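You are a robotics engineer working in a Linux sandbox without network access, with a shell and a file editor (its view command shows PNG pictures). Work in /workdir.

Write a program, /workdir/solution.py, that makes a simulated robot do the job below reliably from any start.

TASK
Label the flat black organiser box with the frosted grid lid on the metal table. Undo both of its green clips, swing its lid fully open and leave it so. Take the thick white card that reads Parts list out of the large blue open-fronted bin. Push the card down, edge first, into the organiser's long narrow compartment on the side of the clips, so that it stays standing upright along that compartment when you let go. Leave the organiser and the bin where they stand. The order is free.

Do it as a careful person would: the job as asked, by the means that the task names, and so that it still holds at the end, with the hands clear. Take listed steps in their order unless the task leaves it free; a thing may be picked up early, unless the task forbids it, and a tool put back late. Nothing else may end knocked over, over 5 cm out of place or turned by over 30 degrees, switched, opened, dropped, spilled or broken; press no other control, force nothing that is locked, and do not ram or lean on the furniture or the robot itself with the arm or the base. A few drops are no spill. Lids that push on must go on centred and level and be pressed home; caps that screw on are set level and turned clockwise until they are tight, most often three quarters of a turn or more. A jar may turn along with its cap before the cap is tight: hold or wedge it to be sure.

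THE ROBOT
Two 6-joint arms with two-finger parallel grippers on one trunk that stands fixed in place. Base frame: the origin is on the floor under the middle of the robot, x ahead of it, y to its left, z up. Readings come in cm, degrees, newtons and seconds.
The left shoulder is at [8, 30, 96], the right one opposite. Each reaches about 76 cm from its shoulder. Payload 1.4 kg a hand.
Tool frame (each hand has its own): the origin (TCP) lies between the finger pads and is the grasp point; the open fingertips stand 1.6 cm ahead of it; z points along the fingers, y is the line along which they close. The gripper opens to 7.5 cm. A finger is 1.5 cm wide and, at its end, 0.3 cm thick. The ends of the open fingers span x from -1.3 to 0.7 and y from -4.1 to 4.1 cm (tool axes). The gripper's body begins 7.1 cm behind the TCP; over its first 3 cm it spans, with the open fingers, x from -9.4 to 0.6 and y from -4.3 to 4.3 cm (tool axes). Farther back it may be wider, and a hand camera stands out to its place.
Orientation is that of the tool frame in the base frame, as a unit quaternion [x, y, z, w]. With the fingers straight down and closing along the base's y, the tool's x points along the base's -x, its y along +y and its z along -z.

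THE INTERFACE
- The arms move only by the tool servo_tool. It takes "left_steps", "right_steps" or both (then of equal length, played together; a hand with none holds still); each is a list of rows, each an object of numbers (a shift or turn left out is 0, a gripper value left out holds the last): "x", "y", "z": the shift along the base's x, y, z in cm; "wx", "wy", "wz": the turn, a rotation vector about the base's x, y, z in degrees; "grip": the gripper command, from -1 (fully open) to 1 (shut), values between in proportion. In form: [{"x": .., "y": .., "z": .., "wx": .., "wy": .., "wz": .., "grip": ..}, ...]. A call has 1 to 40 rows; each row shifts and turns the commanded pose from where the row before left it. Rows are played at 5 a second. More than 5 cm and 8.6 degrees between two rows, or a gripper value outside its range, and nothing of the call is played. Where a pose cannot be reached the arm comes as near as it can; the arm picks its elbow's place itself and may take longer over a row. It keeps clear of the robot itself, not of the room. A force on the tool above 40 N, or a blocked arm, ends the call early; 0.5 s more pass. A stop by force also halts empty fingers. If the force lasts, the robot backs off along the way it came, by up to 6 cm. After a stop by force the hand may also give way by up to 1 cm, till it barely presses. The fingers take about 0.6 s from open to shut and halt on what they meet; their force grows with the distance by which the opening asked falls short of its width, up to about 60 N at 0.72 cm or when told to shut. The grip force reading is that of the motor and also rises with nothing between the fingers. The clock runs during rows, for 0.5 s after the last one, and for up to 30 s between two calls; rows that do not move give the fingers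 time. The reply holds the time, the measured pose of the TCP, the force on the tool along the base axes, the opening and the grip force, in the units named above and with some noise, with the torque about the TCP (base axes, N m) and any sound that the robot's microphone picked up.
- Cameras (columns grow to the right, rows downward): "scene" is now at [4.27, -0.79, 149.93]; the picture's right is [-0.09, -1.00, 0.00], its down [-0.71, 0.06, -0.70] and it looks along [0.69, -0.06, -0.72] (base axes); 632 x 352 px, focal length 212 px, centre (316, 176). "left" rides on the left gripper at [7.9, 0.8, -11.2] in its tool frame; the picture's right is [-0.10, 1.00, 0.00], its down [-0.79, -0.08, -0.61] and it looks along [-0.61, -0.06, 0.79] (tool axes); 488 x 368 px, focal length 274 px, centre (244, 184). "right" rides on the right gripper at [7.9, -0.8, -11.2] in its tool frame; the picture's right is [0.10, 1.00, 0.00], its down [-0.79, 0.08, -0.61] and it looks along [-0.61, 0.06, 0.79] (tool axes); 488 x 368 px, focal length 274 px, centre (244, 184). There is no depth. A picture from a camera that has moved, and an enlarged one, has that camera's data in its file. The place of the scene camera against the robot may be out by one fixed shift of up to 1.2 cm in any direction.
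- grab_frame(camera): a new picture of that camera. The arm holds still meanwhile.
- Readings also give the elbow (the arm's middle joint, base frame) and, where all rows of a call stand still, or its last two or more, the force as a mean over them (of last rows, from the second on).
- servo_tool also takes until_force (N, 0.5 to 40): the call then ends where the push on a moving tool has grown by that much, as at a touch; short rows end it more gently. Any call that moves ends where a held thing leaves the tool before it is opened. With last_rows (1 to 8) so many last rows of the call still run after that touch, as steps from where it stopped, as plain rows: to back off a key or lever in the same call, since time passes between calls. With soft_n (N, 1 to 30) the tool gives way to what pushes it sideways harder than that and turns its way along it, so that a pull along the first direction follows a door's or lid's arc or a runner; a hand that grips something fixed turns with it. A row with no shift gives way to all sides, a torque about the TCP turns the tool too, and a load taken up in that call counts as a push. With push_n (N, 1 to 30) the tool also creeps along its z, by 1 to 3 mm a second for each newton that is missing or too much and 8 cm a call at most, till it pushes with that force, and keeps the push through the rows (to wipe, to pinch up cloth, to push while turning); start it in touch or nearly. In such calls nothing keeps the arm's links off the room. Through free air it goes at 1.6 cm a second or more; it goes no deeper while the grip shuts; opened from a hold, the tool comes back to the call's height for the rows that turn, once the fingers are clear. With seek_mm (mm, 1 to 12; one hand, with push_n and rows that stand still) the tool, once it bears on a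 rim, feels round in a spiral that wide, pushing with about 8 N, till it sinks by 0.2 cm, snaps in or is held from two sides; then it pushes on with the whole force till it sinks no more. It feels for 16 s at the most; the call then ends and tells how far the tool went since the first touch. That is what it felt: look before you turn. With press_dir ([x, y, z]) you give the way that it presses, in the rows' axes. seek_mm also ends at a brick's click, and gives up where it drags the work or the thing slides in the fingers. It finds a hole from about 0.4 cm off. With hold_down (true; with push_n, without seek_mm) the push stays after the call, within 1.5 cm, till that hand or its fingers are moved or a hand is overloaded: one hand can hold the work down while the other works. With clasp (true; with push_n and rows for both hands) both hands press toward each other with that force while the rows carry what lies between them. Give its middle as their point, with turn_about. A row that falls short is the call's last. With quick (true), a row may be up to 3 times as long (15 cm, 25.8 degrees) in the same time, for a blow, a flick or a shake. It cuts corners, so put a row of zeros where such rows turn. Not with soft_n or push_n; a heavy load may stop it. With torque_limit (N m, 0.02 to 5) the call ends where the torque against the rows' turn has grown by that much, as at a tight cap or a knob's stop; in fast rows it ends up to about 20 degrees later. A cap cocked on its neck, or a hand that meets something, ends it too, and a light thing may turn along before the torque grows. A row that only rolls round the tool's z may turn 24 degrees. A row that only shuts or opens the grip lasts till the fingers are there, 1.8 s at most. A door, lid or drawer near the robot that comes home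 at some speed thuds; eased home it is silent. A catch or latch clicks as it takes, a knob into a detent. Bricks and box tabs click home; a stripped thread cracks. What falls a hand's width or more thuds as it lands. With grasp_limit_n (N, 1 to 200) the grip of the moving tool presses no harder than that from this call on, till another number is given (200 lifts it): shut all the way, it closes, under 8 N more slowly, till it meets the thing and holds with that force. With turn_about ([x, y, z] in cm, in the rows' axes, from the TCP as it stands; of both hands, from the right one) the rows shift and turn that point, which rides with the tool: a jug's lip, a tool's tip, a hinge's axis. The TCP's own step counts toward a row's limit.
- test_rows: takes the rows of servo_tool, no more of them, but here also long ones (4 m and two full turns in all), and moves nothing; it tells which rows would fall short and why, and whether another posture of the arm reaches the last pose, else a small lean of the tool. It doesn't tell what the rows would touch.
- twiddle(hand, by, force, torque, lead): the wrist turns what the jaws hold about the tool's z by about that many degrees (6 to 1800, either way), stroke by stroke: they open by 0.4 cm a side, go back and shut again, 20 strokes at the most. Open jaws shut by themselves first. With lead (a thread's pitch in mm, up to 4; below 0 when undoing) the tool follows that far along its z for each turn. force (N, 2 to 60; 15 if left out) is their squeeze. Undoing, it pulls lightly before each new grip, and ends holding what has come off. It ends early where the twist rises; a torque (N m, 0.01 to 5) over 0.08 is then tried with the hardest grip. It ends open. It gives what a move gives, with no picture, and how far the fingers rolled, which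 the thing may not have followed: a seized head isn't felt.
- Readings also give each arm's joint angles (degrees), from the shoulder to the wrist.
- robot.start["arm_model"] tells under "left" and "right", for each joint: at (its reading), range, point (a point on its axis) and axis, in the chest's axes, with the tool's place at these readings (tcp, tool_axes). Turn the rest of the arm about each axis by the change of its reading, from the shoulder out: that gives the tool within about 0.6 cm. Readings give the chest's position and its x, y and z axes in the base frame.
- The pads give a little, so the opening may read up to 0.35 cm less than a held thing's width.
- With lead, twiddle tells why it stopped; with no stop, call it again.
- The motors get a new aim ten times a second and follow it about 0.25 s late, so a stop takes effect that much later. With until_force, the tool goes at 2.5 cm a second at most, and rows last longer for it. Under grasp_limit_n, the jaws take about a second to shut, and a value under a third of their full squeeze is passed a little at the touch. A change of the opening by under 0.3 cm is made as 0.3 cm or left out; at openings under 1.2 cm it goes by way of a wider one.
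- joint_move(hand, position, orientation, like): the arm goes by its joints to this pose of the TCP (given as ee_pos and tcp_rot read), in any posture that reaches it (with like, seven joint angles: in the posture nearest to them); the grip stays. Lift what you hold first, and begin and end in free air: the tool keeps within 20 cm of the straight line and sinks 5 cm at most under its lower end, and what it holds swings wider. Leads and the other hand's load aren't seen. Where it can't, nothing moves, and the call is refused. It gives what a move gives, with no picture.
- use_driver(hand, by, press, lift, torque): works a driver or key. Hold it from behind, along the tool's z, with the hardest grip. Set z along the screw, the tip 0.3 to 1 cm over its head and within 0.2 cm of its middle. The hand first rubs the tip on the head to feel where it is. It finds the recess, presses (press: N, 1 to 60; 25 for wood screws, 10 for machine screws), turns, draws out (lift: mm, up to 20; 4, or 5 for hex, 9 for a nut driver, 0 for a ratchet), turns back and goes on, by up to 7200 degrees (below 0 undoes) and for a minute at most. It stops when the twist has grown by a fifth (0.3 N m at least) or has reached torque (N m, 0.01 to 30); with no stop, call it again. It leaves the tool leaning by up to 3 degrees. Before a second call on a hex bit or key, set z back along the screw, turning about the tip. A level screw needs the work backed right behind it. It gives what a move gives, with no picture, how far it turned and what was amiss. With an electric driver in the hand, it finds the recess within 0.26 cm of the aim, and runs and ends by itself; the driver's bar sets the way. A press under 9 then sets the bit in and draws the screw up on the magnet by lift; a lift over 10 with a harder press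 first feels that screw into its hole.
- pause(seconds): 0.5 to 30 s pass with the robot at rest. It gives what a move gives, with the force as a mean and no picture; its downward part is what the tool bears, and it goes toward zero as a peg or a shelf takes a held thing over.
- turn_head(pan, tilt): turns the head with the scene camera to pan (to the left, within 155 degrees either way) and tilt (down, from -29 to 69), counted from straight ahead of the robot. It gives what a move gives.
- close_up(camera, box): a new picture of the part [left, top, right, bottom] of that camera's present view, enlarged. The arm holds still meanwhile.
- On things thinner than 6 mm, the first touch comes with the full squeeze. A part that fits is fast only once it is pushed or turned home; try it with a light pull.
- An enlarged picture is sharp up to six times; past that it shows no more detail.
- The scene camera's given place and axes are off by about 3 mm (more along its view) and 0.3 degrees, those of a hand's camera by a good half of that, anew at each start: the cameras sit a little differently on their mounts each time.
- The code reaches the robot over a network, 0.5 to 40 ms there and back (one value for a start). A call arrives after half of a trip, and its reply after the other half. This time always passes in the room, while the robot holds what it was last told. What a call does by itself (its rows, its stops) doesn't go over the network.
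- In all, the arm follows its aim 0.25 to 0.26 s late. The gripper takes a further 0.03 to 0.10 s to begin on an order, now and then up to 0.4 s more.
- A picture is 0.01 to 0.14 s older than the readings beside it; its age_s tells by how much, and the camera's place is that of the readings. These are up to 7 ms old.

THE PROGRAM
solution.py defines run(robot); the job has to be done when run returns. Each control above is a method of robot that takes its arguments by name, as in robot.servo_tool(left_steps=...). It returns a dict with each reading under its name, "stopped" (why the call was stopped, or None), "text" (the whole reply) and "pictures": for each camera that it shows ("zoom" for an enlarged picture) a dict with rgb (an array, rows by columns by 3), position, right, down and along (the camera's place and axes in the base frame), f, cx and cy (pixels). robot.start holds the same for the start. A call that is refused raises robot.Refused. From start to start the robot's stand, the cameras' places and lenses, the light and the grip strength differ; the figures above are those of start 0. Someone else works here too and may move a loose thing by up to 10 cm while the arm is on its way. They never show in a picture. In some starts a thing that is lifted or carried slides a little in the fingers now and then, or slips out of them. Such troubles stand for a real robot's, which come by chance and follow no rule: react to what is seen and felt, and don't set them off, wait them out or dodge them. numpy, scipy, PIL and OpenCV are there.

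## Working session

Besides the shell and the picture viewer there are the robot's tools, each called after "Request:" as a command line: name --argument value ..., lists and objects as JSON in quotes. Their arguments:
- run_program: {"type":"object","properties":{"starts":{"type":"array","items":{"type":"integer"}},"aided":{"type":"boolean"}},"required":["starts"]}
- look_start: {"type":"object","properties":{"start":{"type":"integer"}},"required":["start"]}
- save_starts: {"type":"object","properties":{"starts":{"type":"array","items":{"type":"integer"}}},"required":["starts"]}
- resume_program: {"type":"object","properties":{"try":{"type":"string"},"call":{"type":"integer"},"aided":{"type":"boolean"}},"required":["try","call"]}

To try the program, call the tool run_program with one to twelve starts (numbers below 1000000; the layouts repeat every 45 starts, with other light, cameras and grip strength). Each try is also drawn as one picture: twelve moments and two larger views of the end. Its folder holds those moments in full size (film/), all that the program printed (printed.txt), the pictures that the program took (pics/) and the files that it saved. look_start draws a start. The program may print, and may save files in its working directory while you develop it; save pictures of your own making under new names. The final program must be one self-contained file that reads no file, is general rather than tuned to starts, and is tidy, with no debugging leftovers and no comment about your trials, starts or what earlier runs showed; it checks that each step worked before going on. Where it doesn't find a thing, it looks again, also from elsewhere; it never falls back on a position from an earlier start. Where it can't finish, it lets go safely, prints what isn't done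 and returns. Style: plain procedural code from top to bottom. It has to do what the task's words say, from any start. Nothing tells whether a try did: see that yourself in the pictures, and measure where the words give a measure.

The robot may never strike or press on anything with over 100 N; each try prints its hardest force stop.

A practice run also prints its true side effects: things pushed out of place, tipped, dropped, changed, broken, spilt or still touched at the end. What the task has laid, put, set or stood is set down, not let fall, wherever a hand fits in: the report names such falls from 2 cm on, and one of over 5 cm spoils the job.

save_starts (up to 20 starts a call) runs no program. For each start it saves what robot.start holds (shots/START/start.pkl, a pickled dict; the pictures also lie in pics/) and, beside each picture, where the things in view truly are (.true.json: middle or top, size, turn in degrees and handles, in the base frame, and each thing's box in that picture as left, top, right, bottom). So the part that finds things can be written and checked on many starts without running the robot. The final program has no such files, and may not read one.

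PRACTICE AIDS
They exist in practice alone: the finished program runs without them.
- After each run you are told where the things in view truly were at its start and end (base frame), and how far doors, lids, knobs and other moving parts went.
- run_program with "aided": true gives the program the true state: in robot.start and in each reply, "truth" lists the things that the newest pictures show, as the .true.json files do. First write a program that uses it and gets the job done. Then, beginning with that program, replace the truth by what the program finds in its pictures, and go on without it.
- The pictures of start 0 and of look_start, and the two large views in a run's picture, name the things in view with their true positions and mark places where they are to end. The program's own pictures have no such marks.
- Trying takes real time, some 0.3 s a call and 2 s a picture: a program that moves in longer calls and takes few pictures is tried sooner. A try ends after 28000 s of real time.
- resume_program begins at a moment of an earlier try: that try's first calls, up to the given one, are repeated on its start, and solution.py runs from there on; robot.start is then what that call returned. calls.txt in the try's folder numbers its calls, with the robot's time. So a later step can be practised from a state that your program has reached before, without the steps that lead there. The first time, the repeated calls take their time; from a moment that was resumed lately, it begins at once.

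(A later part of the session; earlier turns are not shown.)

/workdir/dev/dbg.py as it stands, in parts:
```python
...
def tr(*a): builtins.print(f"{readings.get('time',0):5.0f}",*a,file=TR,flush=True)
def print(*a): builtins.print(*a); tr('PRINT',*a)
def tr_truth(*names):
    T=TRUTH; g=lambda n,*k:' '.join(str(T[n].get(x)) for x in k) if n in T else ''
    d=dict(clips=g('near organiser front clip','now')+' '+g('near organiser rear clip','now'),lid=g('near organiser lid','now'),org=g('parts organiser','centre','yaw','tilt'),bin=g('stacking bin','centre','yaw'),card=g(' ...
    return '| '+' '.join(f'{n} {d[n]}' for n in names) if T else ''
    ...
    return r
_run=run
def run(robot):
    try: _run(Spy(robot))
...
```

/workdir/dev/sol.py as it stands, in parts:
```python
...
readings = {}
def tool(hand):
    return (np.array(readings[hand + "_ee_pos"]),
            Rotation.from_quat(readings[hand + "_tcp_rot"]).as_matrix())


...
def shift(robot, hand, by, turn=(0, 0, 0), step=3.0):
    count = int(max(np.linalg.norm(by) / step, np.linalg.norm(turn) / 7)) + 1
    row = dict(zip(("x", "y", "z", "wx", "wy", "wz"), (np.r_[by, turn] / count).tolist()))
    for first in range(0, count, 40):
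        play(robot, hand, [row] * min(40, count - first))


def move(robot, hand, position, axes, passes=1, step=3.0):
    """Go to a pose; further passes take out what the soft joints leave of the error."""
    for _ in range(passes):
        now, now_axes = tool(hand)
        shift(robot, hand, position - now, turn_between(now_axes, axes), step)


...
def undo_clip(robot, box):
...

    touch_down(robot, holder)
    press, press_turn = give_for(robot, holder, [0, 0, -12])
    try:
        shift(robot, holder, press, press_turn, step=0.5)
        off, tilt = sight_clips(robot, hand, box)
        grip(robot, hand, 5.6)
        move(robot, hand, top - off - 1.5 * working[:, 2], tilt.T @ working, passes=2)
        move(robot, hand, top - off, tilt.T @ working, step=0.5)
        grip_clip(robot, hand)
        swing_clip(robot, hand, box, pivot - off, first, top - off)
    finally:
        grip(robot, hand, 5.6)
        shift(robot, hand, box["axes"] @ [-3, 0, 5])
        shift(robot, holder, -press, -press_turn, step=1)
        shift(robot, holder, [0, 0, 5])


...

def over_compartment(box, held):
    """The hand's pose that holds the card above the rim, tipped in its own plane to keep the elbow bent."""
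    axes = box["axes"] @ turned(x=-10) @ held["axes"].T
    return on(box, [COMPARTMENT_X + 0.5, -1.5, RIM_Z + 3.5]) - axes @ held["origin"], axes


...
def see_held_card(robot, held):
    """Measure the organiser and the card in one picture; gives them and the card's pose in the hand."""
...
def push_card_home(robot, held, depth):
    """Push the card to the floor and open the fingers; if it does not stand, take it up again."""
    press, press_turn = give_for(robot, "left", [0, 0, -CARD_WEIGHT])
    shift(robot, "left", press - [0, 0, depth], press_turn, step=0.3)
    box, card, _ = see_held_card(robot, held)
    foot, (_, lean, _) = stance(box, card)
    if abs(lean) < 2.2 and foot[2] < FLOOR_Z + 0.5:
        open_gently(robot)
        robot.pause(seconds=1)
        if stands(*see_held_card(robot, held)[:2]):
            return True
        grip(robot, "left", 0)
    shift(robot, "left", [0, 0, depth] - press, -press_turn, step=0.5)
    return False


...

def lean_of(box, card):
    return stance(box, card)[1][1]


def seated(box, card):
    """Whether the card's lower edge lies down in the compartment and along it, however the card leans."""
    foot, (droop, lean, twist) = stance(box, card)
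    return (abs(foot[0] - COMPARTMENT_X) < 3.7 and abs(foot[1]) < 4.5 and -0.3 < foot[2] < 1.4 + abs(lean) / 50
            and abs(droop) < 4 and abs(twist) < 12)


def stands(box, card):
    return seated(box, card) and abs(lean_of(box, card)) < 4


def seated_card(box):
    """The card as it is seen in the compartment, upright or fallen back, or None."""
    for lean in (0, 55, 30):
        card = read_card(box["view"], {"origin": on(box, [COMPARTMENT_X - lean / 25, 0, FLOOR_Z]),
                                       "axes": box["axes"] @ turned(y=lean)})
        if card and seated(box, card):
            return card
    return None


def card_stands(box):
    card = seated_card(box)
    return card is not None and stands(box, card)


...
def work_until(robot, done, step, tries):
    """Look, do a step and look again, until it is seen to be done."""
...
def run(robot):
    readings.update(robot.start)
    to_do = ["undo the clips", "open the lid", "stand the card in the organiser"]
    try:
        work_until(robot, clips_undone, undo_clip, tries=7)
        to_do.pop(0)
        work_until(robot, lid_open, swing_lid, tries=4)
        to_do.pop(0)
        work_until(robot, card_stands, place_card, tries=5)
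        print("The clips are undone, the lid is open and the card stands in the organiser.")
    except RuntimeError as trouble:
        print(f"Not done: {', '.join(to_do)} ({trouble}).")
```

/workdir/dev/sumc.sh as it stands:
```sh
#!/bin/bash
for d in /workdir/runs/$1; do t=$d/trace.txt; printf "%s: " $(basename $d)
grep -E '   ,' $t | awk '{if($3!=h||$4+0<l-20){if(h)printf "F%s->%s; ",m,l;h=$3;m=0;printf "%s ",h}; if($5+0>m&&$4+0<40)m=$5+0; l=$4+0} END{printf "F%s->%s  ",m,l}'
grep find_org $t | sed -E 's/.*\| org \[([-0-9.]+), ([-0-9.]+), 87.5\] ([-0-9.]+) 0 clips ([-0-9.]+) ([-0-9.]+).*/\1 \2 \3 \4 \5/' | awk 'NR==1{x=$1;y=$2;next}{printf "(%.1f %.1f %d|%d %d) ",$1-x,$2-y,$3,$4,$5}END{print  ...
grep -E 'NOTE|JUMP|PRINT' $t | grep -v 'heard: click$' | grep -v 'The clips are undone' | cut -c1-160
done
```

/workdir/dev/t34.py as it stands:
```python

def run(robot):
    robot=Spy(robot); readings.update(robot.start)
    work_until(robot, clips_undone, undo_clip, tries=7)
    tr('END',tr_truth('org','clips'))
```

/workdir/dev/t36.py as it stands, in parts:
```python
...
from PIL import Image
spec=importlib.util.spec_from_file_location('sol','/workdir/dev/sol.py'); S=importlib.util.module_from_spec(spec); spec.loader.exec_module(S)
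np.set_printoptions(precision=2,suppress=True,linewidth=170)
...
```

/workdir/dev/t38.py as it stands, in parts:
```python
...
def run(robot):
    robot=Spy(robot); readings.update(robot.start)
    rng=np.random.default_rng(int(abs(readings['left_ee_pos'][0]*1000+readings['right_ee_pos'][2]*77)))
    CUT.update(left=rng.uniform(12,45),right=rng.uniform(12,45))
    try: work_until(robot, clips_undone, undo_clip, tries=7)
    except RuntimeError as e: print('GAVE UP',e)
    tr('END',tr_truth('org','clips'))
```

Request:
run_program --starts '[0,1,2,3,4]' --aided true

```text
start 0: the program ran to its end; ended at 210 s after 188 calls; force stops 0; side effects: none; picture: runs/063_start0/film.png
truly, at the start (base frame, cm): near organiser front clip middle [40.7, -13.0, 89.3], turned to 0.0 degrees (shut 0.0, open 75.0); near organiser rear clip middle [40.7, 3.0, 89.3], turned to 0.0 degrees (shut 0.0, open 75.0); near organiser lid middle [48.6, -5.0, 90.4], turned to -0.0 degrees (shut 0.0, open 105.0); parts manual middle [51.0, 18.9, 93.6], turned -90.0 degrees; stacking bin middle [51.0, 27.0, 91.2], turned -90.0 degrees; parts organiser middle [49.0, -5.0, 87.5], turned 0.0 degrees; front pull cord middle [68.7, -12.5, 86.1]; lid pull block middle [73.5, -11.2, 86.8], turned -90.0 degrees; waffle iron lid middle [79.5, -29.6, 92.5], turned to -0.0 degrees (shut 0.0, open 100.0); waffle iron middle [79.9, -29.6, 87.7], turned -90.0 degrees; rear pull cord middle [75.5, -11.0, 86.2]; browning dial middle [80.5, -29.6, 95.4], turned to 0.0 degrees (shut 0.0, open 240.0); paper towel middle [82.8, -29.0, 85.0], its own corners [[65.8, -18.0, 85.0], [65.8, -40.0, 85.0], [99.8, -40.0, 85.0], [99.8, -18.0, 85.0]], 100% lying open; round flask middle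 [71.8, 44.5, 91.8], turned -90.0 degrees; control cabinet door middle [38.0, 42.1, 47.0], turned to 0.0 degrees (shut 0.0, open 115.0)
truly, at the end (base frame, cm): near organiser front clip middle [39.4, -13.1, 87.0], turned to 75.0 degrees (shut 0.0, open 75.0); near organiser rear clip middle [39.3, 2.9, 87.0], turned to 75.0 degrees (shut 0.0, open 75.0); near organiser lid middle [58.7, -4.9, 97.8], turned to 105.0 degrees (shut 0.0, open 105.0); parts manual middle [42.9, -5.3, 93.6], turned -180.0 degrees; near organiser compartment top [45.5, -5.0, 85.4], turned 0.0 degrees; stacking bin middle [51.0, 27.0, 91.2], turned -90.0 degrees; parts organiser middle [49.2, -5.0, 87.5], turned 0.0 degrees
truly, parts that move: near organiser front clip turns from 0 (shut) to 75 (open) degrees: 0 at the start, 0 to 75 on the way, 75 at the end; near organiser rear clip turns from 0 (shut) to 75 (open) degrees: 0 at the start, 0 to 75 on the way, 75 at the end; near organiser lid turns from 0 (shut) to 105 (open) degrees: -0 at the start, -0 to 105 on the way, 105 at the end; waffle iron lid turns from 0 (shut) to 100 (open) degrees: -0 at the start, -0 to -0 on the way, -0 at the end; browning dial turns from 0 (shut) to 240 (open) degrees: 0 at the start, 0 to 0 on the way, 0 at the end; control cabinet door turns from 0 (shut) to 115 (open) degrees: 0 at the start, 0 to 0 on the way, 0 at the end
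Looking again: forced
The clips are undone, the lid is open and the card stands in the organiser.

start 1: the program ran to its end; ended at 256 s after 217 calls; force stops 0; side effects: none; picture: runs/063_start1/film.png
truly, at the start (base frame, cm): near organiser front clip middle [45.7, -23.0, 89.3], turned to 0.0 degrees (shut 0.0, open 75.0); near organiser rear clip middle [45.7, -7.0, 89.3], turned to 0.0 degrees (shut 0.0, open 75.0); near organiser lid middle [53.6, -15.0, 90.4], turned to -0.0 degrees (shut 0.0, open 105.0); parts manual middle [56.0, 8.9, 93.6], turned -90.0 degrees; parts organiser middle [54.0, -15.0, 87.5], turned 0.0 degrees; stacking bin middle [56.0, 17.0, 91.2], turned -90.0 degrees; front pull cord middle [73.7, -22.5, 86.1]; lid pull block middle [78.5, -21.2, 86.8], turned -90.0 degrees; cabinet latch middle [42.6, 54.7, 59.5], turned to -0.0 degrees (shut 0.0, open 90.0); rear pull cord middle [80.5, -21.0, 86.2]; control cabinet door middle [43.0, 32.1, 47.0], turned to 0.0 degrees (shut 0.0, open 115.0)
truly, at the end (base frame, cm): near organiser front clip middle [44.3, -22.9, 87.0], turned to 75.0 degrees (shut 0.0, open 75.0); near organiser rear clip middle [44.3, -6.9, 87.0], turned to 75.0 degrees (shut 0.0, open 75.0); near organiser lid middle [63.7, -14.9, 97.8], turned to 105.0 degrees (shut 0.0, open 105.0); parts manual middle [47.8, -15.8, 93.6], turned 180.0 degrees; near organiser compartment top [50.4, -14.9, 85.4], turned 0.0 degrees; parts organiser middle [54.1, -14.9, 87.5], turned 0.0 degrees; stacking bin middle [56.0, 17.0, 91.2], turned -90.0 degrees
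truly, parts that move: near organiser front clip turns from 0 (shut) to 75 (open) degrees: 0 at the start, 0 to 75 on the way, 75 at the end; near organiser rear clip turns from 0 (shut) to 75 (open) degrees: 0 at the start, 0 to 75 on the way, 75 at the end; near organiser lid turns from 0 (shut) to 105 (open) degrees: -0 at the start, -0 to 105 on the way, 105 at the end; cabinet latch turns from 0 (shut) to 90 (open) degrees: -0 at the start, -0 to -0 on the way, -0 at the end; control cabinet door turns from 0 (shut) to 115 (open) degrees: 0 at the start, 0 to 0 on the way, 0 at the end; waffle iron lid turns from 0 (shut) to 100 (open) degrees: -0 at the start, -0 to -0 on the way, -0 at the end; browning dial turns from 0 (shut) to 240 (open) degrees: 0 at the start, 0 to 0 on the way, 0 at the end
Looking again: the fingers missed the clip
Looking again: forced
The clips are undone, the lid is open and the card stands in the organiser.

start 2: the program ran to its end; ended at 216 s after 189 calls; force stops 0; side effects: none; picture: runs/063_start2/film.png
truly, at the start (base frame, cm): near organiser front clip middle [45.7, -18.0, 89.3], turned to 0.0 degrees (shut 0.0, open 75.0); near organiser rear clip middle [45.7, -2.0, 89.3], turned to 0.0 degrees (shut 0.0, open 75.0); near organiser lid middle [53.6, -10.0, 90.4], turned to -0.0 degrees (shut 0.0, open 105.0); parts manual middle [56.0, 13.9, 93.6], turned -90.0 degrees; near organiser compartment top [50.3, -10.0, 85.4], turned 0.0 degrees; parts organiser middle [54.0, -10.0, 87.5], turned 0.0 degrees; stacking bin middle [56.0, 22.0, 91.2], turned -90.0 degrees; front pull cord middle [73.7, -17.5, 86.1]; lid pull block middle [78.5, -16.2, 86.8], turned -90.0 degrees; rear pull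 cord middle [80.5, -16.0, 86.2]; cabinet latch middle [42.6, 59.7, 59.5], turned to -0.0 degrees (shut 0.0, open 90.0); control cabinet door middle [43.0, 37.1, 47.0], turned to 0.0 degrees (shut 0.0, open 115.0)
truly, at the end (base frame, cm): near organiser front clip middle [45.4, -18.5, 87.0], turned to 75.0 degrees (shut 0.0, open 75.0); near organiser rear clip middle [44.6, -2.5, 87.0], turned to 75.0 degrees (shut 0.0, open 75.0); near organiser lid middle [64.4, -9.5, 97.8], turned to 105.0 degrees (shut 0.0, open 105.0); parts manual middle [48.5, -11.0, 93.6], turned -177.0 degrees; near organiser compartment top [51.1, -10.2, 85.4], turned 3.0 degrees; stacking bin middle [56.0, 22.0, 91.2], turned -90.0 degrees; parts organiser middle [54.8, -10.0, 87.5], turned 3.0 degrees
truly, parts that move: near organiser front clip turns from 0 (shut) to 75 (open) degrees: 0 at the start, 0 to 75 on the way, 75 at the end; near organiser rear clip turns from 0 (shut) to 75 (open) degrees: 0 at the start, 0 to 75 on the way, 75 at the end; near organiser lid turns from 0 (shut) to 105 (open) degrees: -0 at the start, -0 to 105 on the way, 105 at the end; cabinet latch turns from 0 (shut) to 90 (open) degrees: -0 at the start, -0 to -0 on the way, -0 at the end; control cabinet door turns from 0 (shut) to 115 (open) degrees: 0 at the start, 0 to 0 on the way, 0 at the end; waffle iron lid turns from 0 (shut) to 100 (open) degrees: -0 at the start, -0 to -0 on the way, -0 at the end; browning dial turns from 0 (shut) to 240 (open) degrees: 0 at the start, 0 to 0 on the way, 0 at the end
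Looking again: forced
The clips are undone, the lid is open and the card stands in the organiser.

start 3: the program ran to its end; ended at 216 s after 185 calls; force stops 0; side effects: none; picture: runs/063_start3/film.png
truly, at the start (base frame, cm): near organiser front clip middle [50.7, -18.0, 89.3], turned to 0.0 degrees (shut 0.0, open 75.0); near organiser rear clip middle [50.7, -2.0, 89.3], turned to 0.0 degrees (shut 0.0, open 75.0); near organiser lid middle [58.6, -10.0, 90.4], turned to -0.0 degrees (shut 0.0, open 105.0); parts manual middle [61.0, 13.9, 93.6], turned -90.0 degrees; near organiser compartment top [55.3, -10.0, 85.4], turned 0.0 degrees; stacking bin middle [61.0, 22.0, 91.2], turned -90.0 degrees; parts organiser middle [59.0, -10.0, 87.5], turned 0.0 degrees; front pull cord middle [78.7, -17.5, 86.1]; cabinet latch middle [47.6, 59.7, 59.5], turned to -0.0 degrees (shut 0.0, open 90.0); control cabinet door middle [48.0, 37.1, 47.0], turned to 0.0 degrees (shut 0.0, open 115.0); round flask middle [81.8, 39.5, 91.8], turned -90.0 degrees
truly, at the end (base frame, cm): near organiser front clip middle [49.6, -18.1, 87.0], turned to 75.0 degrees (shut 0.0, open 75.0); near organiser rear clip middle [49.3, -2.1, 87.0], turned to 75.0 degrees (shut 0.0, open 75.0); near organiser lid middle [68.8, -9.8, 97.8], turned to 105.0 degrees (shut 0.0, open 105.0); parts manual middle [52.9, -10.3, 93.6], turned -179.0 degrees; near organiser compartment top [55.6, -10.0, 85.4], turned 1.0 degrees; stacking bin middle [61.0, 22.0, 91.2], turned -90.0 degrees
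truly, parts that move: near organiser front clip turns from 0 (shut) to 75 (open) degrees: 0 at the start, 0 to 75 on the way, 75 at the end; near organiser rear clip turns from 0 (shut) to 75 (open) degrees: 0 at the start, 0 to 75 on the way, 75 at the end; near organiser lid turns from 0 (shut) to 105 (open) degrees: -0 at the start, -0 to 105 on the way, 105 at the end; cabinet latch turns from 0 (shut) to 90 (open) degrees: -0 at the start, -0 to -0 on the way, -0 at the end; control cabinet door turns from 0 (shut) to 115 (open) degrees: 0 at the start, 0 to 0 on the way, 0 at the end; waffle iron lid turns from 0 (shut) to 100 (open) degrees: -0 at the start, -0 to -0 on the way, -0 at the end; browning dial turns from 0 (shut) to 240 (open) degrees: 0 at the start, 0 to 0 on the way, 0 at the end
Looking again: forced
The clips are undone, the lid is open and the card stands in the organiser.

start 4: the program ran to its end; ended at 206 s after 185 calls; force stops 0; side effects: none; picture: runs/063_start4/film.png
truly, at the start (base frame, cm): near organiser front clip middle [40.7, -18.0, 89.3], turned to 0.0 degrees (shut 0.0, open 75.0); near organiser rear clip middle [40.7, -2.0, 89.3], turned to 0.0 degrees (shut 0.0, open 75.0); near organiser lid middle [48.6, -10.0, 90.4], turned to -0.0 degrees (shut 0.0, open 105.0); parts manual middle [51.0, 13.9, 93.6], turned -90.0 degrees; parts organiser middle [49.0, -10.0, 87.5], turned 0.0 degrees; stacking bin middle [51.0, 22.0, 91.2], turned -90.0 degrees; front pull cord middle [68.7, -17.5, 86.1]; lid pull block middle [73.5, -16.2, 86.8], turned -90.0 degrees; rear pull cord middle [75.5, -16.0, 86.2]; waffle iron lid middle [79.5, -34.6, 92.5], turned to -0.0 degrees (shut 0.0, open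 100.0); waffle iron middle [79.9, -34.6, 87.7], turned -90.0 degrees; browning dial middle [80.5, -34.6, 95.4], turned to 0.0 degrees (shut 0.0, open 240.0); cabinet latch middle [37.6, 59.7, 59.5], turned to -0.0 degrees (shut 0.0, open 90.0); round flask middle [71.8, 39.5, 91.8], turned -90.0 degrees; control cabinet door middle [38.0, 37.1, 47.0], turned to 0.0 degrees (shut 0.0, open 115.0); paper towel middle [82.8, -34.0, 85.0], its own corners [[65.8, -23.0, 85.0], [65.8, -45.0, 85.0], [99.8, -45.0, 85.0], [99.8, -23.0, 85.0]], 100% lying open
truly, at the end (base frame, cm): near organiser front clip middle [39.3, -18.0, 87.0], turned to 75.0 degrees (shut 0.0, open 75.0); near organiser rear clip middle [39.3, -2.0, 87.0], turned to 75.0 degrees (shut 0.0, open 75.0); near organiser lid middle [58.7, -10.0, 97.8], turned to 105.0 degrees (shut 0.0, open 105.0); parts manual middle [42.8, -10.1, 93.6], turned -180.0 degrees; near organiser compartment top [45.4, -10.0, 85.4], turned 0.0 degrees; stacking bin middle [51.0, 22.0, 91.2], turned -90.0 degrees; parts organiser middle [49.1, -10.0, 87.5], turned 0.0 degrees
truly, parts that move: near organiser front clip turns from 0 (shut) to 75 (open) degrees: 0 at the start, 0 to 75 on the way, 75 at the end; near organiser rear clip turns from 0 (shut) to 75 (open) degrees: 0 at the start, 0 to 75 on the way, 75 at the end; near organiser lid turns from 0 (shut) to 105 (open) degrees: -0 at the start, -0 to 105 on the way, 105 at the end; waffle iron lid turns from 0 (shut) to 100 (open) degrees: -0 at the start, -0 to -0 on the way, -0 at the end; browning dial turns from 0 (shut) to 240 (open) degrees: 0 at the start, 0 to 0 on the way, 0 at the end; cabinet latch turns from 0 (shut) to 90 (open) degrees: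 -0 at the start, -0 to -0 on the way, -0 at the end; control cabinet door turns from 0 (shut) to 115 (open) degrees: 0 at the start, 0 to 0 on the way, 0 at the end
Looking again: forced
The clips are undone, the lid is open and the card stands in the organiser.
```

```bash
cd /workdir; for d in runs/063_*; do echo == $d; sed -n '/forced/,$p' $d/trace.txt | grep -E 'find_org|NOTE|sight|END|stance' | uniq | cut -c1-175 | awk '!/stance/||n++<1||1' | grep -v 'stance \[-4' | awk '{k=$0; sub(/^ *[0-9]+ /,"",k); if(k!=p)print; p=k}' | head -12; done; dev/sumc.sh '063_*' | cut -c1-200; grep -v '   [,.;]' runs/063_start1/trace.txt | head -42 | cut -c1-170
```

```text
== runs/063_start0
  181 find_organiser [48.99 -4.46 86.22] 1.9 [75.68 66.37] | org [49.2, -5.0, 87.5] 0.0 0 clips 75.0 75.0 lid 105.0
  181 stance [-6.83 -0.61  2.09] [ 0.74 63.03 -1.31] | card [49.7, -5.6, 90.7] -180.0 61 [86.1, 95.2]
  186 sight right greenness [-0.15  0.33  1.82 -0.34 -2.54  0.59] 0.99
  202 stance [-5.86 -0.21  0.53] [-0.12 -2.91  0.13] | card [42.9, -5.3, 93.6] -180.0 0 [85.4, 101.9]
  210 find_organiser [49.15 -4.68 86.24] 0.5 [76.27 74.96] | org [49.2, -5.0, 87.5] 0.0 0 clips 75.0 75.0 lid 105.0
  210 stance [-5.89 -0.2   0.57] [-0.11 -2.86  0.21] | card [42.9, -5.3, 93.6] -180.0 0 [85.4, 101.9]
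  210 END | org [49.2, -5.0, 87.5] 0.0 0 clips 75.0 75.0 lid 105.0 bin [51.0, 27.0, 91.2] -90.0 card [42.9, -5.3, 93.6] -180.0 0 [85.4, 101.9]
== runs/063_start1
  227 find_organiser [ 53.88 -15.34  85.38] 0.1 [75.62 74.12] | org [54.1, -14.9, 87.5] 0.0 0 clips 75.0 75.0 lid 105.0
  227 stance [-6.64 -1.38  1.39] [-0.15 59.79 -0.68] | card [54.5, -16.3, 90.7] 180.0 59 [85.9, 95.4]
  232 sight right greenness [ 0.15 -0.34  0.64  1.86  3.57  0.14] 0.94
  248 stance [-5.79 -1.14  0.31] [-0.95 -2.34 -0.63] | card [47.8, -15.8, 93.6] 180.0 0 [85.4, 101.9]
  256 find_organiser [ 53.92 -15.36  85.33] 0.1 [75.38 74.44] | org [54.1, -14.9, 87.5] 0.0 0 clips 75.0 75.0 lid 105.0
  256 stance [-5.69 -1.17  0.29] [-1.08 -2.77 -0.77] | card [47.8, -15.8, 93.6] 180.0 0 [85.4, 101.9]
  256 END | org [54.1, -14.9, 87.5] 0.0 0 clips 75.0 75.0 lid 105.0 bin [56.0, 17.0, 91.2] -90.0 card [47.8, -15.8, 93.6] 180.0 0 [85.4, 101.9]
== runs/063_start2
  187 find_organiser [ 54.63 -10.26  85.73] 2.0 [75.43 75.22] | org [54.7, -10.1, 87.5] 2.0 0 clips 75.0 75.0 lid 105.0
  187 stance [-3.98 -1.8  -0.93] [-10.12  34.75 -17.2 ] | card [55.3, -11.1, 90.7] -178.0 61 [86.2, 95.2]
  187 stance [-6.74 -0.96  1.87] [-0.39 62.66 -1.17] | card [55.3, -11.1, 90.7] -178.0 61 [86.2, 95.2]
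  187 stance [-3.98 -1.8  -0.93] [-10.12  34.75 -17.2 ] | card [55.3, -11.1, 90.7] -178.0 61 [86.2, 95.2]
  187 stance [-6.74 -0.96  1.87] [-0.39 62.66 -1.17] | card [55.3, -11.1, 90.7] -178.0 61 [86.2, 95.2]
  192 sight right greenness [-0.32  0.49  0.67 -2.31 -2.65 -1.4 ] 0.96
  208 stance [-5.61 -0.86  0.27] [-0.91 -2.79 -0.56] | card [48.6, -11.0, 93.7] -177.0 0 [85.4, 101.9]
  216 find_organiser [ 54.73 -10.14  85.78] 2.7 [75.52 75.13] | org [54.8, -10.0, 87.5] 3.0 0 clips 75.0 75.0 lid 105.0
  216 stance [-5.65 -0.85  0.29] [-0.95 -2.91 -0.58] | card [48.5, -11.0, 93.6] -177.0 0 [85.4, 101.9]
  216 END | org [54.8, -10.0, 87.5] 3.0 0 clips 75.0 75.0 lid 105.0 bin [56.0, 22.0, 91.2] -90.0 card [48.5, -11.0, 93.6] -177.0 0 [85.4, 101.9]
== runs/063_start3
  187 find_organiser [58.73 -9.6  85.73] 1.3 [74.9  74.96] | org [59.3, -10.0, 87.5] 1.0 0 clips 75.0 75.0 lid 105.0
  187 stance [-3.36 -1.51 -1.35] [ -9.03  30.64 -15.64] | card [59.8, -10.7, 90.7] -179.0 61 [86.2, 95.2]
  187 stance [-6.88 -0.65  2.01] [-0.05 62.97 -0.37] | card [59.8, -10.7, 90.7] -179.0 61 [86.2, 95.2]
  187 stance [-3.36 -1.51 -1.35] [ -9.03  30.64 -15.64] | card [59.8, -10.7, 90.7] -179.0 61 [86.2, 95.2]
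  187 stance [-6.88 -0.65  2.01] [-0.05 62.97 -0.37] | card [59.8, -10.7, 90.7] -179.0 61 [86.2, 95.2]
  192 sight right greenness [-0.18  0.59  1.12  1.71  3.37 -1.25] 0.99
  209 stance [-5.57 -0.39  0.33] [-0.73 -3.02 -0.6 ] | card [52.9, -10.3, 93.6] -179.0 0 [85.4, 101.9]
  216 find_organiser [58.78 -9.55 85.65] 1.4 [74.71 74.94] | org [59.3, -9.9, 87.5] 1.0 0 clips 75.0 75.0 lid 105.0
  216 stance [-5.68 -0.37  0.47] [-0.73 -3.06 -0.42] | card [52.9, -10.3, 93.6] -179.0 0 [85.4, 101.9]
  216 END | org [59.3, -9.9, 87.5] 1.0 0 clips 75.0 75.0 lid 105.0 bin [61.0, 22.0, 91.2] -90.0 card [52.9, -10.3, 93.6] -179.0 0 [85.4, 101.9]
== runs/063_start4
  178 find_organiser [ 49.1  -10.53  85.45] 0.2 [75.66 75.65] | org [49.1, -10.0, 87.5] 0.0 0 clips 75.0 75.0 lid 105.0
  178 stance [-6.75 -0.52  1.55] [-0.36 60.39 -0.55] | card [49.5, -10.5, 90.7] -180.0 59 [85.9, 95.4]
  182 sight right greenness [-0.33 -0.2   0.88 -2.08 -2.95 -1.4 ] 0.97
  198 stance [-5.8  -0.26  0.27] [-0.71 -2.11 -0.25] | card [42.8, -10.1, 93.6] -180.0 0 [85.4, 101.9]
  206 find_organiser [ 49.09 -10.53  85.45] 0.2 [76.04 75.61] | org [49.1, -10.0, 87.5] 0.0 0 clips 75.0 75.0 lid 105.0
  206 stance [-5.74 -0.27  0.28] [-0.76 -2.39 -0.38] | card [42.8, -10.1, 93.6] -180.0 0 [85.4, 101.9]
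  206 END | org [49.1, -10.0, 87.5] 0.0 0 clips 75.0 75.0 lid 105.0 bin [51.0, 22.0, 91.2] -90.0 card [42.8, -10.1, 93.6] -180.0 0 [85.4, 101.9]
063_start0: right F5.5->79; left F3->80  (0.0 0.0 0|75 0) (0.0 0.0 0|75 74) (0.0 0.0 0|75 74) (0.2 0.0 0|75 75) (0.2 0.0 0|75 75) (0.2 0.0 0|75 75) (0.2 0.0 0|75 75) 
  171 JUMP parts manual [47.3, -5.6, 95.4] -> [49.7, -5.6, 90.7] -180.0 61 L [49.67, -1.72, 102.07] R [26.82, -38.05, 104.17]
  176 PRINT Looking again: forced
  196 JUMP parts manual [48.9, -5.6, 91.2] -> [47.2, -5.4, 92.8] 180.0 33 L [26.67, 37.88, 104.03] R [49.71, -11.03, 99.63]
  198 JUMP parts manual [47.2, -5.4, 92.8] -> [45.3, -5.3, 93.4] -180.0 18 L [26.67, 37.88, 104.03] R [47.22, -10.94, 101.78]
  200 JUMP parts manual [45.3, -5.3, 93.4] -> [43.4, -5.3, 93.7] -180.0 4 L [26.67, 37.88, 104.02] R [44.23, -10.97, 103.06]
063_start1: right F3.5->77; left F4->83  (0.0 0.1 0|75 0) (0.0 0.1 0|75 0) (0.1 0.1 0|75 75) (0.1 0.1 0|75 75) (0.1 0.1 0|75 75) (0.1 0.1 0|75 75) (0.1 0.1 0|75 75) (0.1 0.1 0|75 75) 
   92 PRINT Looking again: the fingers missed the clip
  217 JUMP parts manual [52.1, -16.1, 95.8] -> [54.5, -16.3, 90.7] 180.0 59 L [53.67, -13.3, 102.99] R [26.67, -38.72, 103.55]
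  221 PRINT Looking again: forced
  241 JUMP parts manual [54.5, -16.3, 90.7] -> [53.7, -16.1, 91.6] 178.0 48 L [27.05, 37.83, 103.78] R [56.15, -21.74, 97.48]
  242 JUMP parts manual [53.7, -16.1, 91.6] -> [52.0, -16.0, 92.8] 179.0 32 L [27.05, 37.84, 103.78] R [53.86, -21.9, 99.69]
  244 JUMP parts manual [52.0, -16.0, 92.8] -> [50.3, -15.9, 93.4] 180.0 18 L [27.05, 37.84, 103.77] R [51.64, -21.82, 101.48]
  245 JUMP parts manual [50.3, -15.9, 93.4] -> [48.5, -15.8, 93.7] 180.0 5 L [27.04, 37.84, 103.77] R [48.82, -21.82, 102.69]
063_start2: right F5.5->79; left F5->77  (0.2 0.1 1|75 0) (0.2 0.0 1|75 75) (0.2 0.0 1|75 75) (0.7 -0.1 2|75 75) (0.7 -0.1 2|75 75) (0.7 -0.1 2|75 75) (0.8 0.0 3|75 75) 
  176 JUMP parts manual [52.2, -11.4, 95.5] -> [55.3, -11.1, 90.7] -178.0 61 L [52.8, -10.01, 103.76] R [26.75, -38.06, 104.1]
  181 PRINT Looking again: forced
  201 JUMP parts manual [55.4, -10.9, 90.7] -> [54.4, -11.0, 91.4] -177.0 48 L [26.77, 37.81, 104.08] R [57.65, -17.35, 97.84]
  202 JUMP parts manual [54.4, -11.0, 91.4] -> [52.8, -10.9, 92.7] -177.0 32 L [26.76, 37.83, 104.07] R [55.5, -17.27, 100.59]
  204 JUMP parts manual [52.8, -10.9, 92.7] -> [51.1, -10.9, 93.4] -177.0 19 L [26.76, 37.84, 104.07] R [52.93, -17.25, 102.23]
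  205 JUMP parts manual [51.1, -10.9, 93.4] -> [49.4, -10.9, 93.7] -177.0 7 L [26.75, 37.84, 104.06] R [50.25, -17.41, 103.43]
063_start3: left F4->83; right F5.5->80  (0.0 0.0 0|0 75) (0.1 0.0 1|75 75) (0.1 0.0 1|75 75) (0.3 0.0 1|75 75) (0.3 0.0 1|75 75) (0.3 0.0 1|75 75) (0.3 0.1 1|75 75) 
  176 JUMP parts manual [57.2, -10.9, 95.7] -> [58.6, -10.6, 93.3] -178.0 21 L [58.58, -6.82, 101.93] R [26.6, -38.24, 103.64]
  178 JUMP parts manual [58.6, -10.6, 93.3] -> [59.8, -10.7, 90.7] -179.0 61 L [58.9, -5.15, 109.76] R [26.6, -38.24, 103.65]
  181 PRINT Looking again: forced
  202 JUMP parts manual [59.0, -10.6, 91.2] -> [57.4, -10.3, 92.9] 180.0 34 L [26.91, 37.71, 103.91] R [59.21, -16.11, 100.0]
  204 JUMP parts manual [57.4, -10.3, 92.9] -> [55.4, -10.4, 93.4] -179.0 18 L [26.91, 37.72, 103.91] R [56.65, -16.42, 101.89]
  206 JUMP parts manual [55.4, -10.4, 93.4] -> [53.6, -10.3, 93.7] -179.0 5 L [26.91, 37.72, 103.9] R [53.9, -16.37, 102.97]
063_start4: right F4.5->80; left F5->80  (0.0 0.0 0|75 0) (0.0 0.0 0|75 75) (0.0 0.0 0|75 75) (0.1 0.0 0|75 75) (0.1 0.0 0|75 75) (0.1 0.0 0|75 75) (0.1 0.0 0|75 75) 
  168 JUMP parts manual [46.7, -10.9, 95.6] -> [49.5, -10.5, 90.7] -180.0 59 L [47.18, -8.45, 104.23] R [26.75, -38.23, 104.24]
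  172 PRINT Looking again: forced
  191 JUMP parts manual [49.4, -10.5, 90.6] -> [48.4, -10.4, 91.8] 179.0 45 L [26.74, 38.03, 103.87] R [51.72, -16.29, 97.46]
  193 JUMP parts manual [48.4, -10.4, 91.8] -> [46.8, -10.3, 92.9] 180.0 30 L [26.74, 38.03, 103.86] R [49.69, -16.27, 99.64]
  194 JUMP parts manual [46.8, -10.3, 92.9] -> [45.0, -10.2, 93.5] -180.0 16 L [26.74, 38.03, 103.85] R [47.11, -16.25, 101.38]
  196 JUMP parts manual [45.0, -10.2, 93.5] -> [43.4, -10.1, 93.7] 180.0 5 L [26.74, 38.03, 103.85] R [44.57, -16.46, 102.49]
    5 find_organiser [ 53.87 -15.46  85.19] 0.2 [-0.47 -0.17] | org [54.0, -15.0, 87.5] 0.0 0 clips 0.0 0.0 lid -0.0
   18 sight right greenness [-0.14 -0.99  0.01  1.99  1.05 -1.35] 0.96
   18    _ [49.96, -11.37, 95.98] [41.71, -23.4, 94.47] 2.0 1.8 | org [54.0, -15.0, 87.5] 0.0 0
   19    _ [50.01, -11.38, 95.57] [41.7, -23.4, 94.47] 1.3 1.3 | org [54.0, -15.0, 87.5] 0.0 0
   20    _ [49.97, -11.35, 94.92] [41.7, -23.39, 94.47] 1.9 1.9 | org [54.0, -15.0, 87.5] 0.0 0
   21    _ [49.95, -11.4, 94.17] [41.7, -23.39, 94.46] 1.3 1.9 | org [54.0, -15.0, 87.5] 0.0 0
   22    _ [50.01, -11.45, 93.54] [41.69, -23.39, 94.46] 2.2 2.0 | org [54.0, -15.0, 87.5] 0.0 0
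   23    _ [50.05, -11.41, 92.93] [41.69, -23.39, 94.45] 2.1 1.0 | org [54.0, -15.0, 87.5] 0.0 0
   24    _ [50.04, -11.5, 92.3] [41.69, -23.39, 94.45] 3.8 0.6 | org [54.0, -15.0, 87.5] 0.0 0
   28 sight right greenness [-0.13 -0.98 -0.01  2.09  1.07 -1.28] 0.96
   55 find_organiser [ 53.81 -15.42  85.32] -0.2 [76.91  0.5 ] | org [54.0, -14.9, 87.5] 0.0 0 clips 75.0 0.0 lid -0.0
   68 sight left greenness [-0.45 -1.05  0.17  0.17 -1.41 -2.89] 0.99
   68    _ [41.44, -7.42, 94.32] [50.79, -19.06, 96.77] -1.6 1.1 | org [54.0, -14.9, 87.5] 0.0 0
   70    _ [41.45, -7.42, 94.32] [50.79, -19.12, 95.88] -1.2 1.9 | org [54.0, -14.9, 87.5] 0.0 0
   71    _ [41.45, -7.42, 94.32] [50.79, -19.17, 95.2] -2.0 2.1 | org [54.0, -14.9, 87.5] 0.0 0
   72    _ [41.47, -7.39, 94.31] [50.75, -19.19, 94.34] -0.9 2.4 | org [54.0, -14.9, 87.5] 0.0 0
   73    _ [41.47, -7.39, 94.31] [50.84, -19.16, 93.71] -1.1 1.4 | org [54.0, -14.9, 87.5] 0.0 0
   74    _ [41.48, -7.39, 94.31] [50.83, -19.2, 92.98] -1.5 1.0 | org [54.0, -14.9, 87.5] 0.0 0
   74    _ [41.48, -7.39, 94.31] [50.83, -19.19, 92.65] -0.8 4.9 | org [54.0, -14.9, 87.5] 0.0 0
   75    _ [41.49, -7.39, 94.32] [50.81, -19.18, 92.62] -0.4 6.1 | org [54.0, -14.9, 87.5] 0.0 0
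   79 sight left greenness [-0.45 -1.02  0.17  0.12 -1.39 -2.95] 0.99
   92 PRINT Looking again: the fingers missed the clip
  101 find_organiser [ 53.8  -15.39  85.36] -0.1 [75.91  0.49] | org [54.0, -14.9, 87.5] 0.0 0 clips 75.0 0.0 lid -0.0
  112 sight left greenness [-0.36 -1.06  0.23  0.11 -0.5  -2.79] 0.98
  112    _ [41.44, -7.55, 94.04] [50.68, -19.04, 96.68] 0.7 2.3 | org [54.0, -14.9, 87.5] 0.0 0
  114    _ [41.44, -7.55, 94.03] [50.62, -19.01, 95.84] 1.7 -0.5 | org [54.0, -14.9, 87.5] 0.0 0
  115    _ [41.44, -7.54, 94.03] [50.71, -19.01, 95.2] 0.8 2.5 | org [54.0, -14.9, 87.5] 0.0 0
  116    _ [41.44, -7.54, 94.03] [50.74, -18.97, 94.59] 0.7 1.3 | org [54.0, -14.9, 87.5] 0.0 0
  117    _ [41.44, -7.54, 94.03] [50.69, -18.93, 93.76] 0.3 2.3 | org [54.0, -14.9, 87.5] 0.0 0
  118    _ [41.45, -7.53, 94.03] [50.64, -18.97, 92.97] 1.3 1.5 | org [54.0, -14.9, 87.5] 0.0 0
  119    _ [41.45, -7.53, 94.03] [50.67, -18.95, 92.65] 1.0 5.9 | org [54.0, -14.9, 87.5] 0.0 0
  120    _ [41.45, -7.53, 94.02] [50.66, -18.99, 92.6] 0.5 5.1 | org [54.0, -14.9, 87.5] 0.0 0
  123 sight left greenness [-0.4  -1.04  0.24  0.07 -0.61 -2.77] 0.97
  154 find_organiser [ 53.85 -15.36  85.31] -0.0 [75.44 74.79] | org [54.1, -14.9, 87.5] 0.0 0 clips 75.0 75.0 lid -0.0
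  154 find_organiser [ 53.81 -15.38  85.38] -0.2 [75.1  75.05] | org [54.1, -14.9, 87.5] 0.0 0 clips 75.0 75.0 lid -0.0
  154 lid_angle 0
  154 lid_angle 0
  161 sight right greenness [-0.1  -1.25  0.21  1.43  0.4  -0.87] 0.91
  163 sight right greenness [-0.01 -1.08  0.16  1.82  1.44 -0.57] 0.95
  188 find_organiser [ 53.89 -15.37  85.31] 0.0 [75.35 74.67] | org [54.1, -14.9, 87.5] 0.0 0 clips 75.0 75.0 lid 105.0
  188 lid_angle 106
  188 find_organiser [ 53.87 -15.37  85.34] -0.1 [75.6  74.69] | org [54.1, -14.9, 87.5] 0.0 0 clips 75.0 75.0 lid 105.0
```

```bash
cd /workdir; python3 - <<'EOF'
s=open('dev/sol.py').read()
def rep(a,b):
    global s
    assert s.count(a)==1,a
    s=s.replace(a,b)
rep('''def stands(box, card):
    return seated(box, card) and abs(lean_of(box, card)) < 4


''','')
rep('''    return card is not None and stands(box, card)
''','''    return card is not None and abs(lean_of(box, card)) < 6
''')
rep('''        if stands(*see_held_card(robot, held)[:2]):
''','''        box, card, _ = see_held_card(robot, held)
        if seated(box, card) and abs(lean_of(box, card)) < 4:
''')
# helpers next to stance
a=s.index('def lean_of(box, card):'); b=s.index('def seated_card(box):')
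helpers=s[a:b]; s=s[:a]+s[b:]
rep('def over_compartment(box, held):',helpers+'def over_compartment(box, held):')
rep('''        move(robot, hand, top - off, tilt.T @ working, step=0.5)
''','''        move(robot, hand, top - off, tilt.T @ working, step=0.5)
        short = top - off - tool(hand)[0]
        shift(robot, hand, short, step=0.5)
''')
rep('first, top - off)','first, top - off + short)')
open('dev/sol.py','w').write(s)
d=open('dev/dbg.py').read()
d=d.replace("_run=run\n","""_gcl=grip_clip
def grip_clip(robot,hand):
    L=inspect.stack(0)[1].frame.f_locals; e=tool(hand)[0]-(L['top']-L['off']); o=tr_truth('org')
    try: _gcl(robot,hand)
    finally: tr('GRIP',hand,'short',L.get('short'),'err',e,readings[hand+'_finger_gap'],o)
_run=run
""")
open('dev/dbg.py','w').write(d)
t=open('dev/t34.py').read().replace("    work_until(robot, clips_undone, undo_clip, tries=7)\n","    try: work_until(robot, clips_undone, undo_clip, tries=7)\n    except RuntimeError as e: print('GAVE UP',e)\n")
open('dev/t34.py','w').write(t)
EOF
cat dev/sol.py dev/dbg.py dev/t34.py > solution.py
```

```text
(no output)
```

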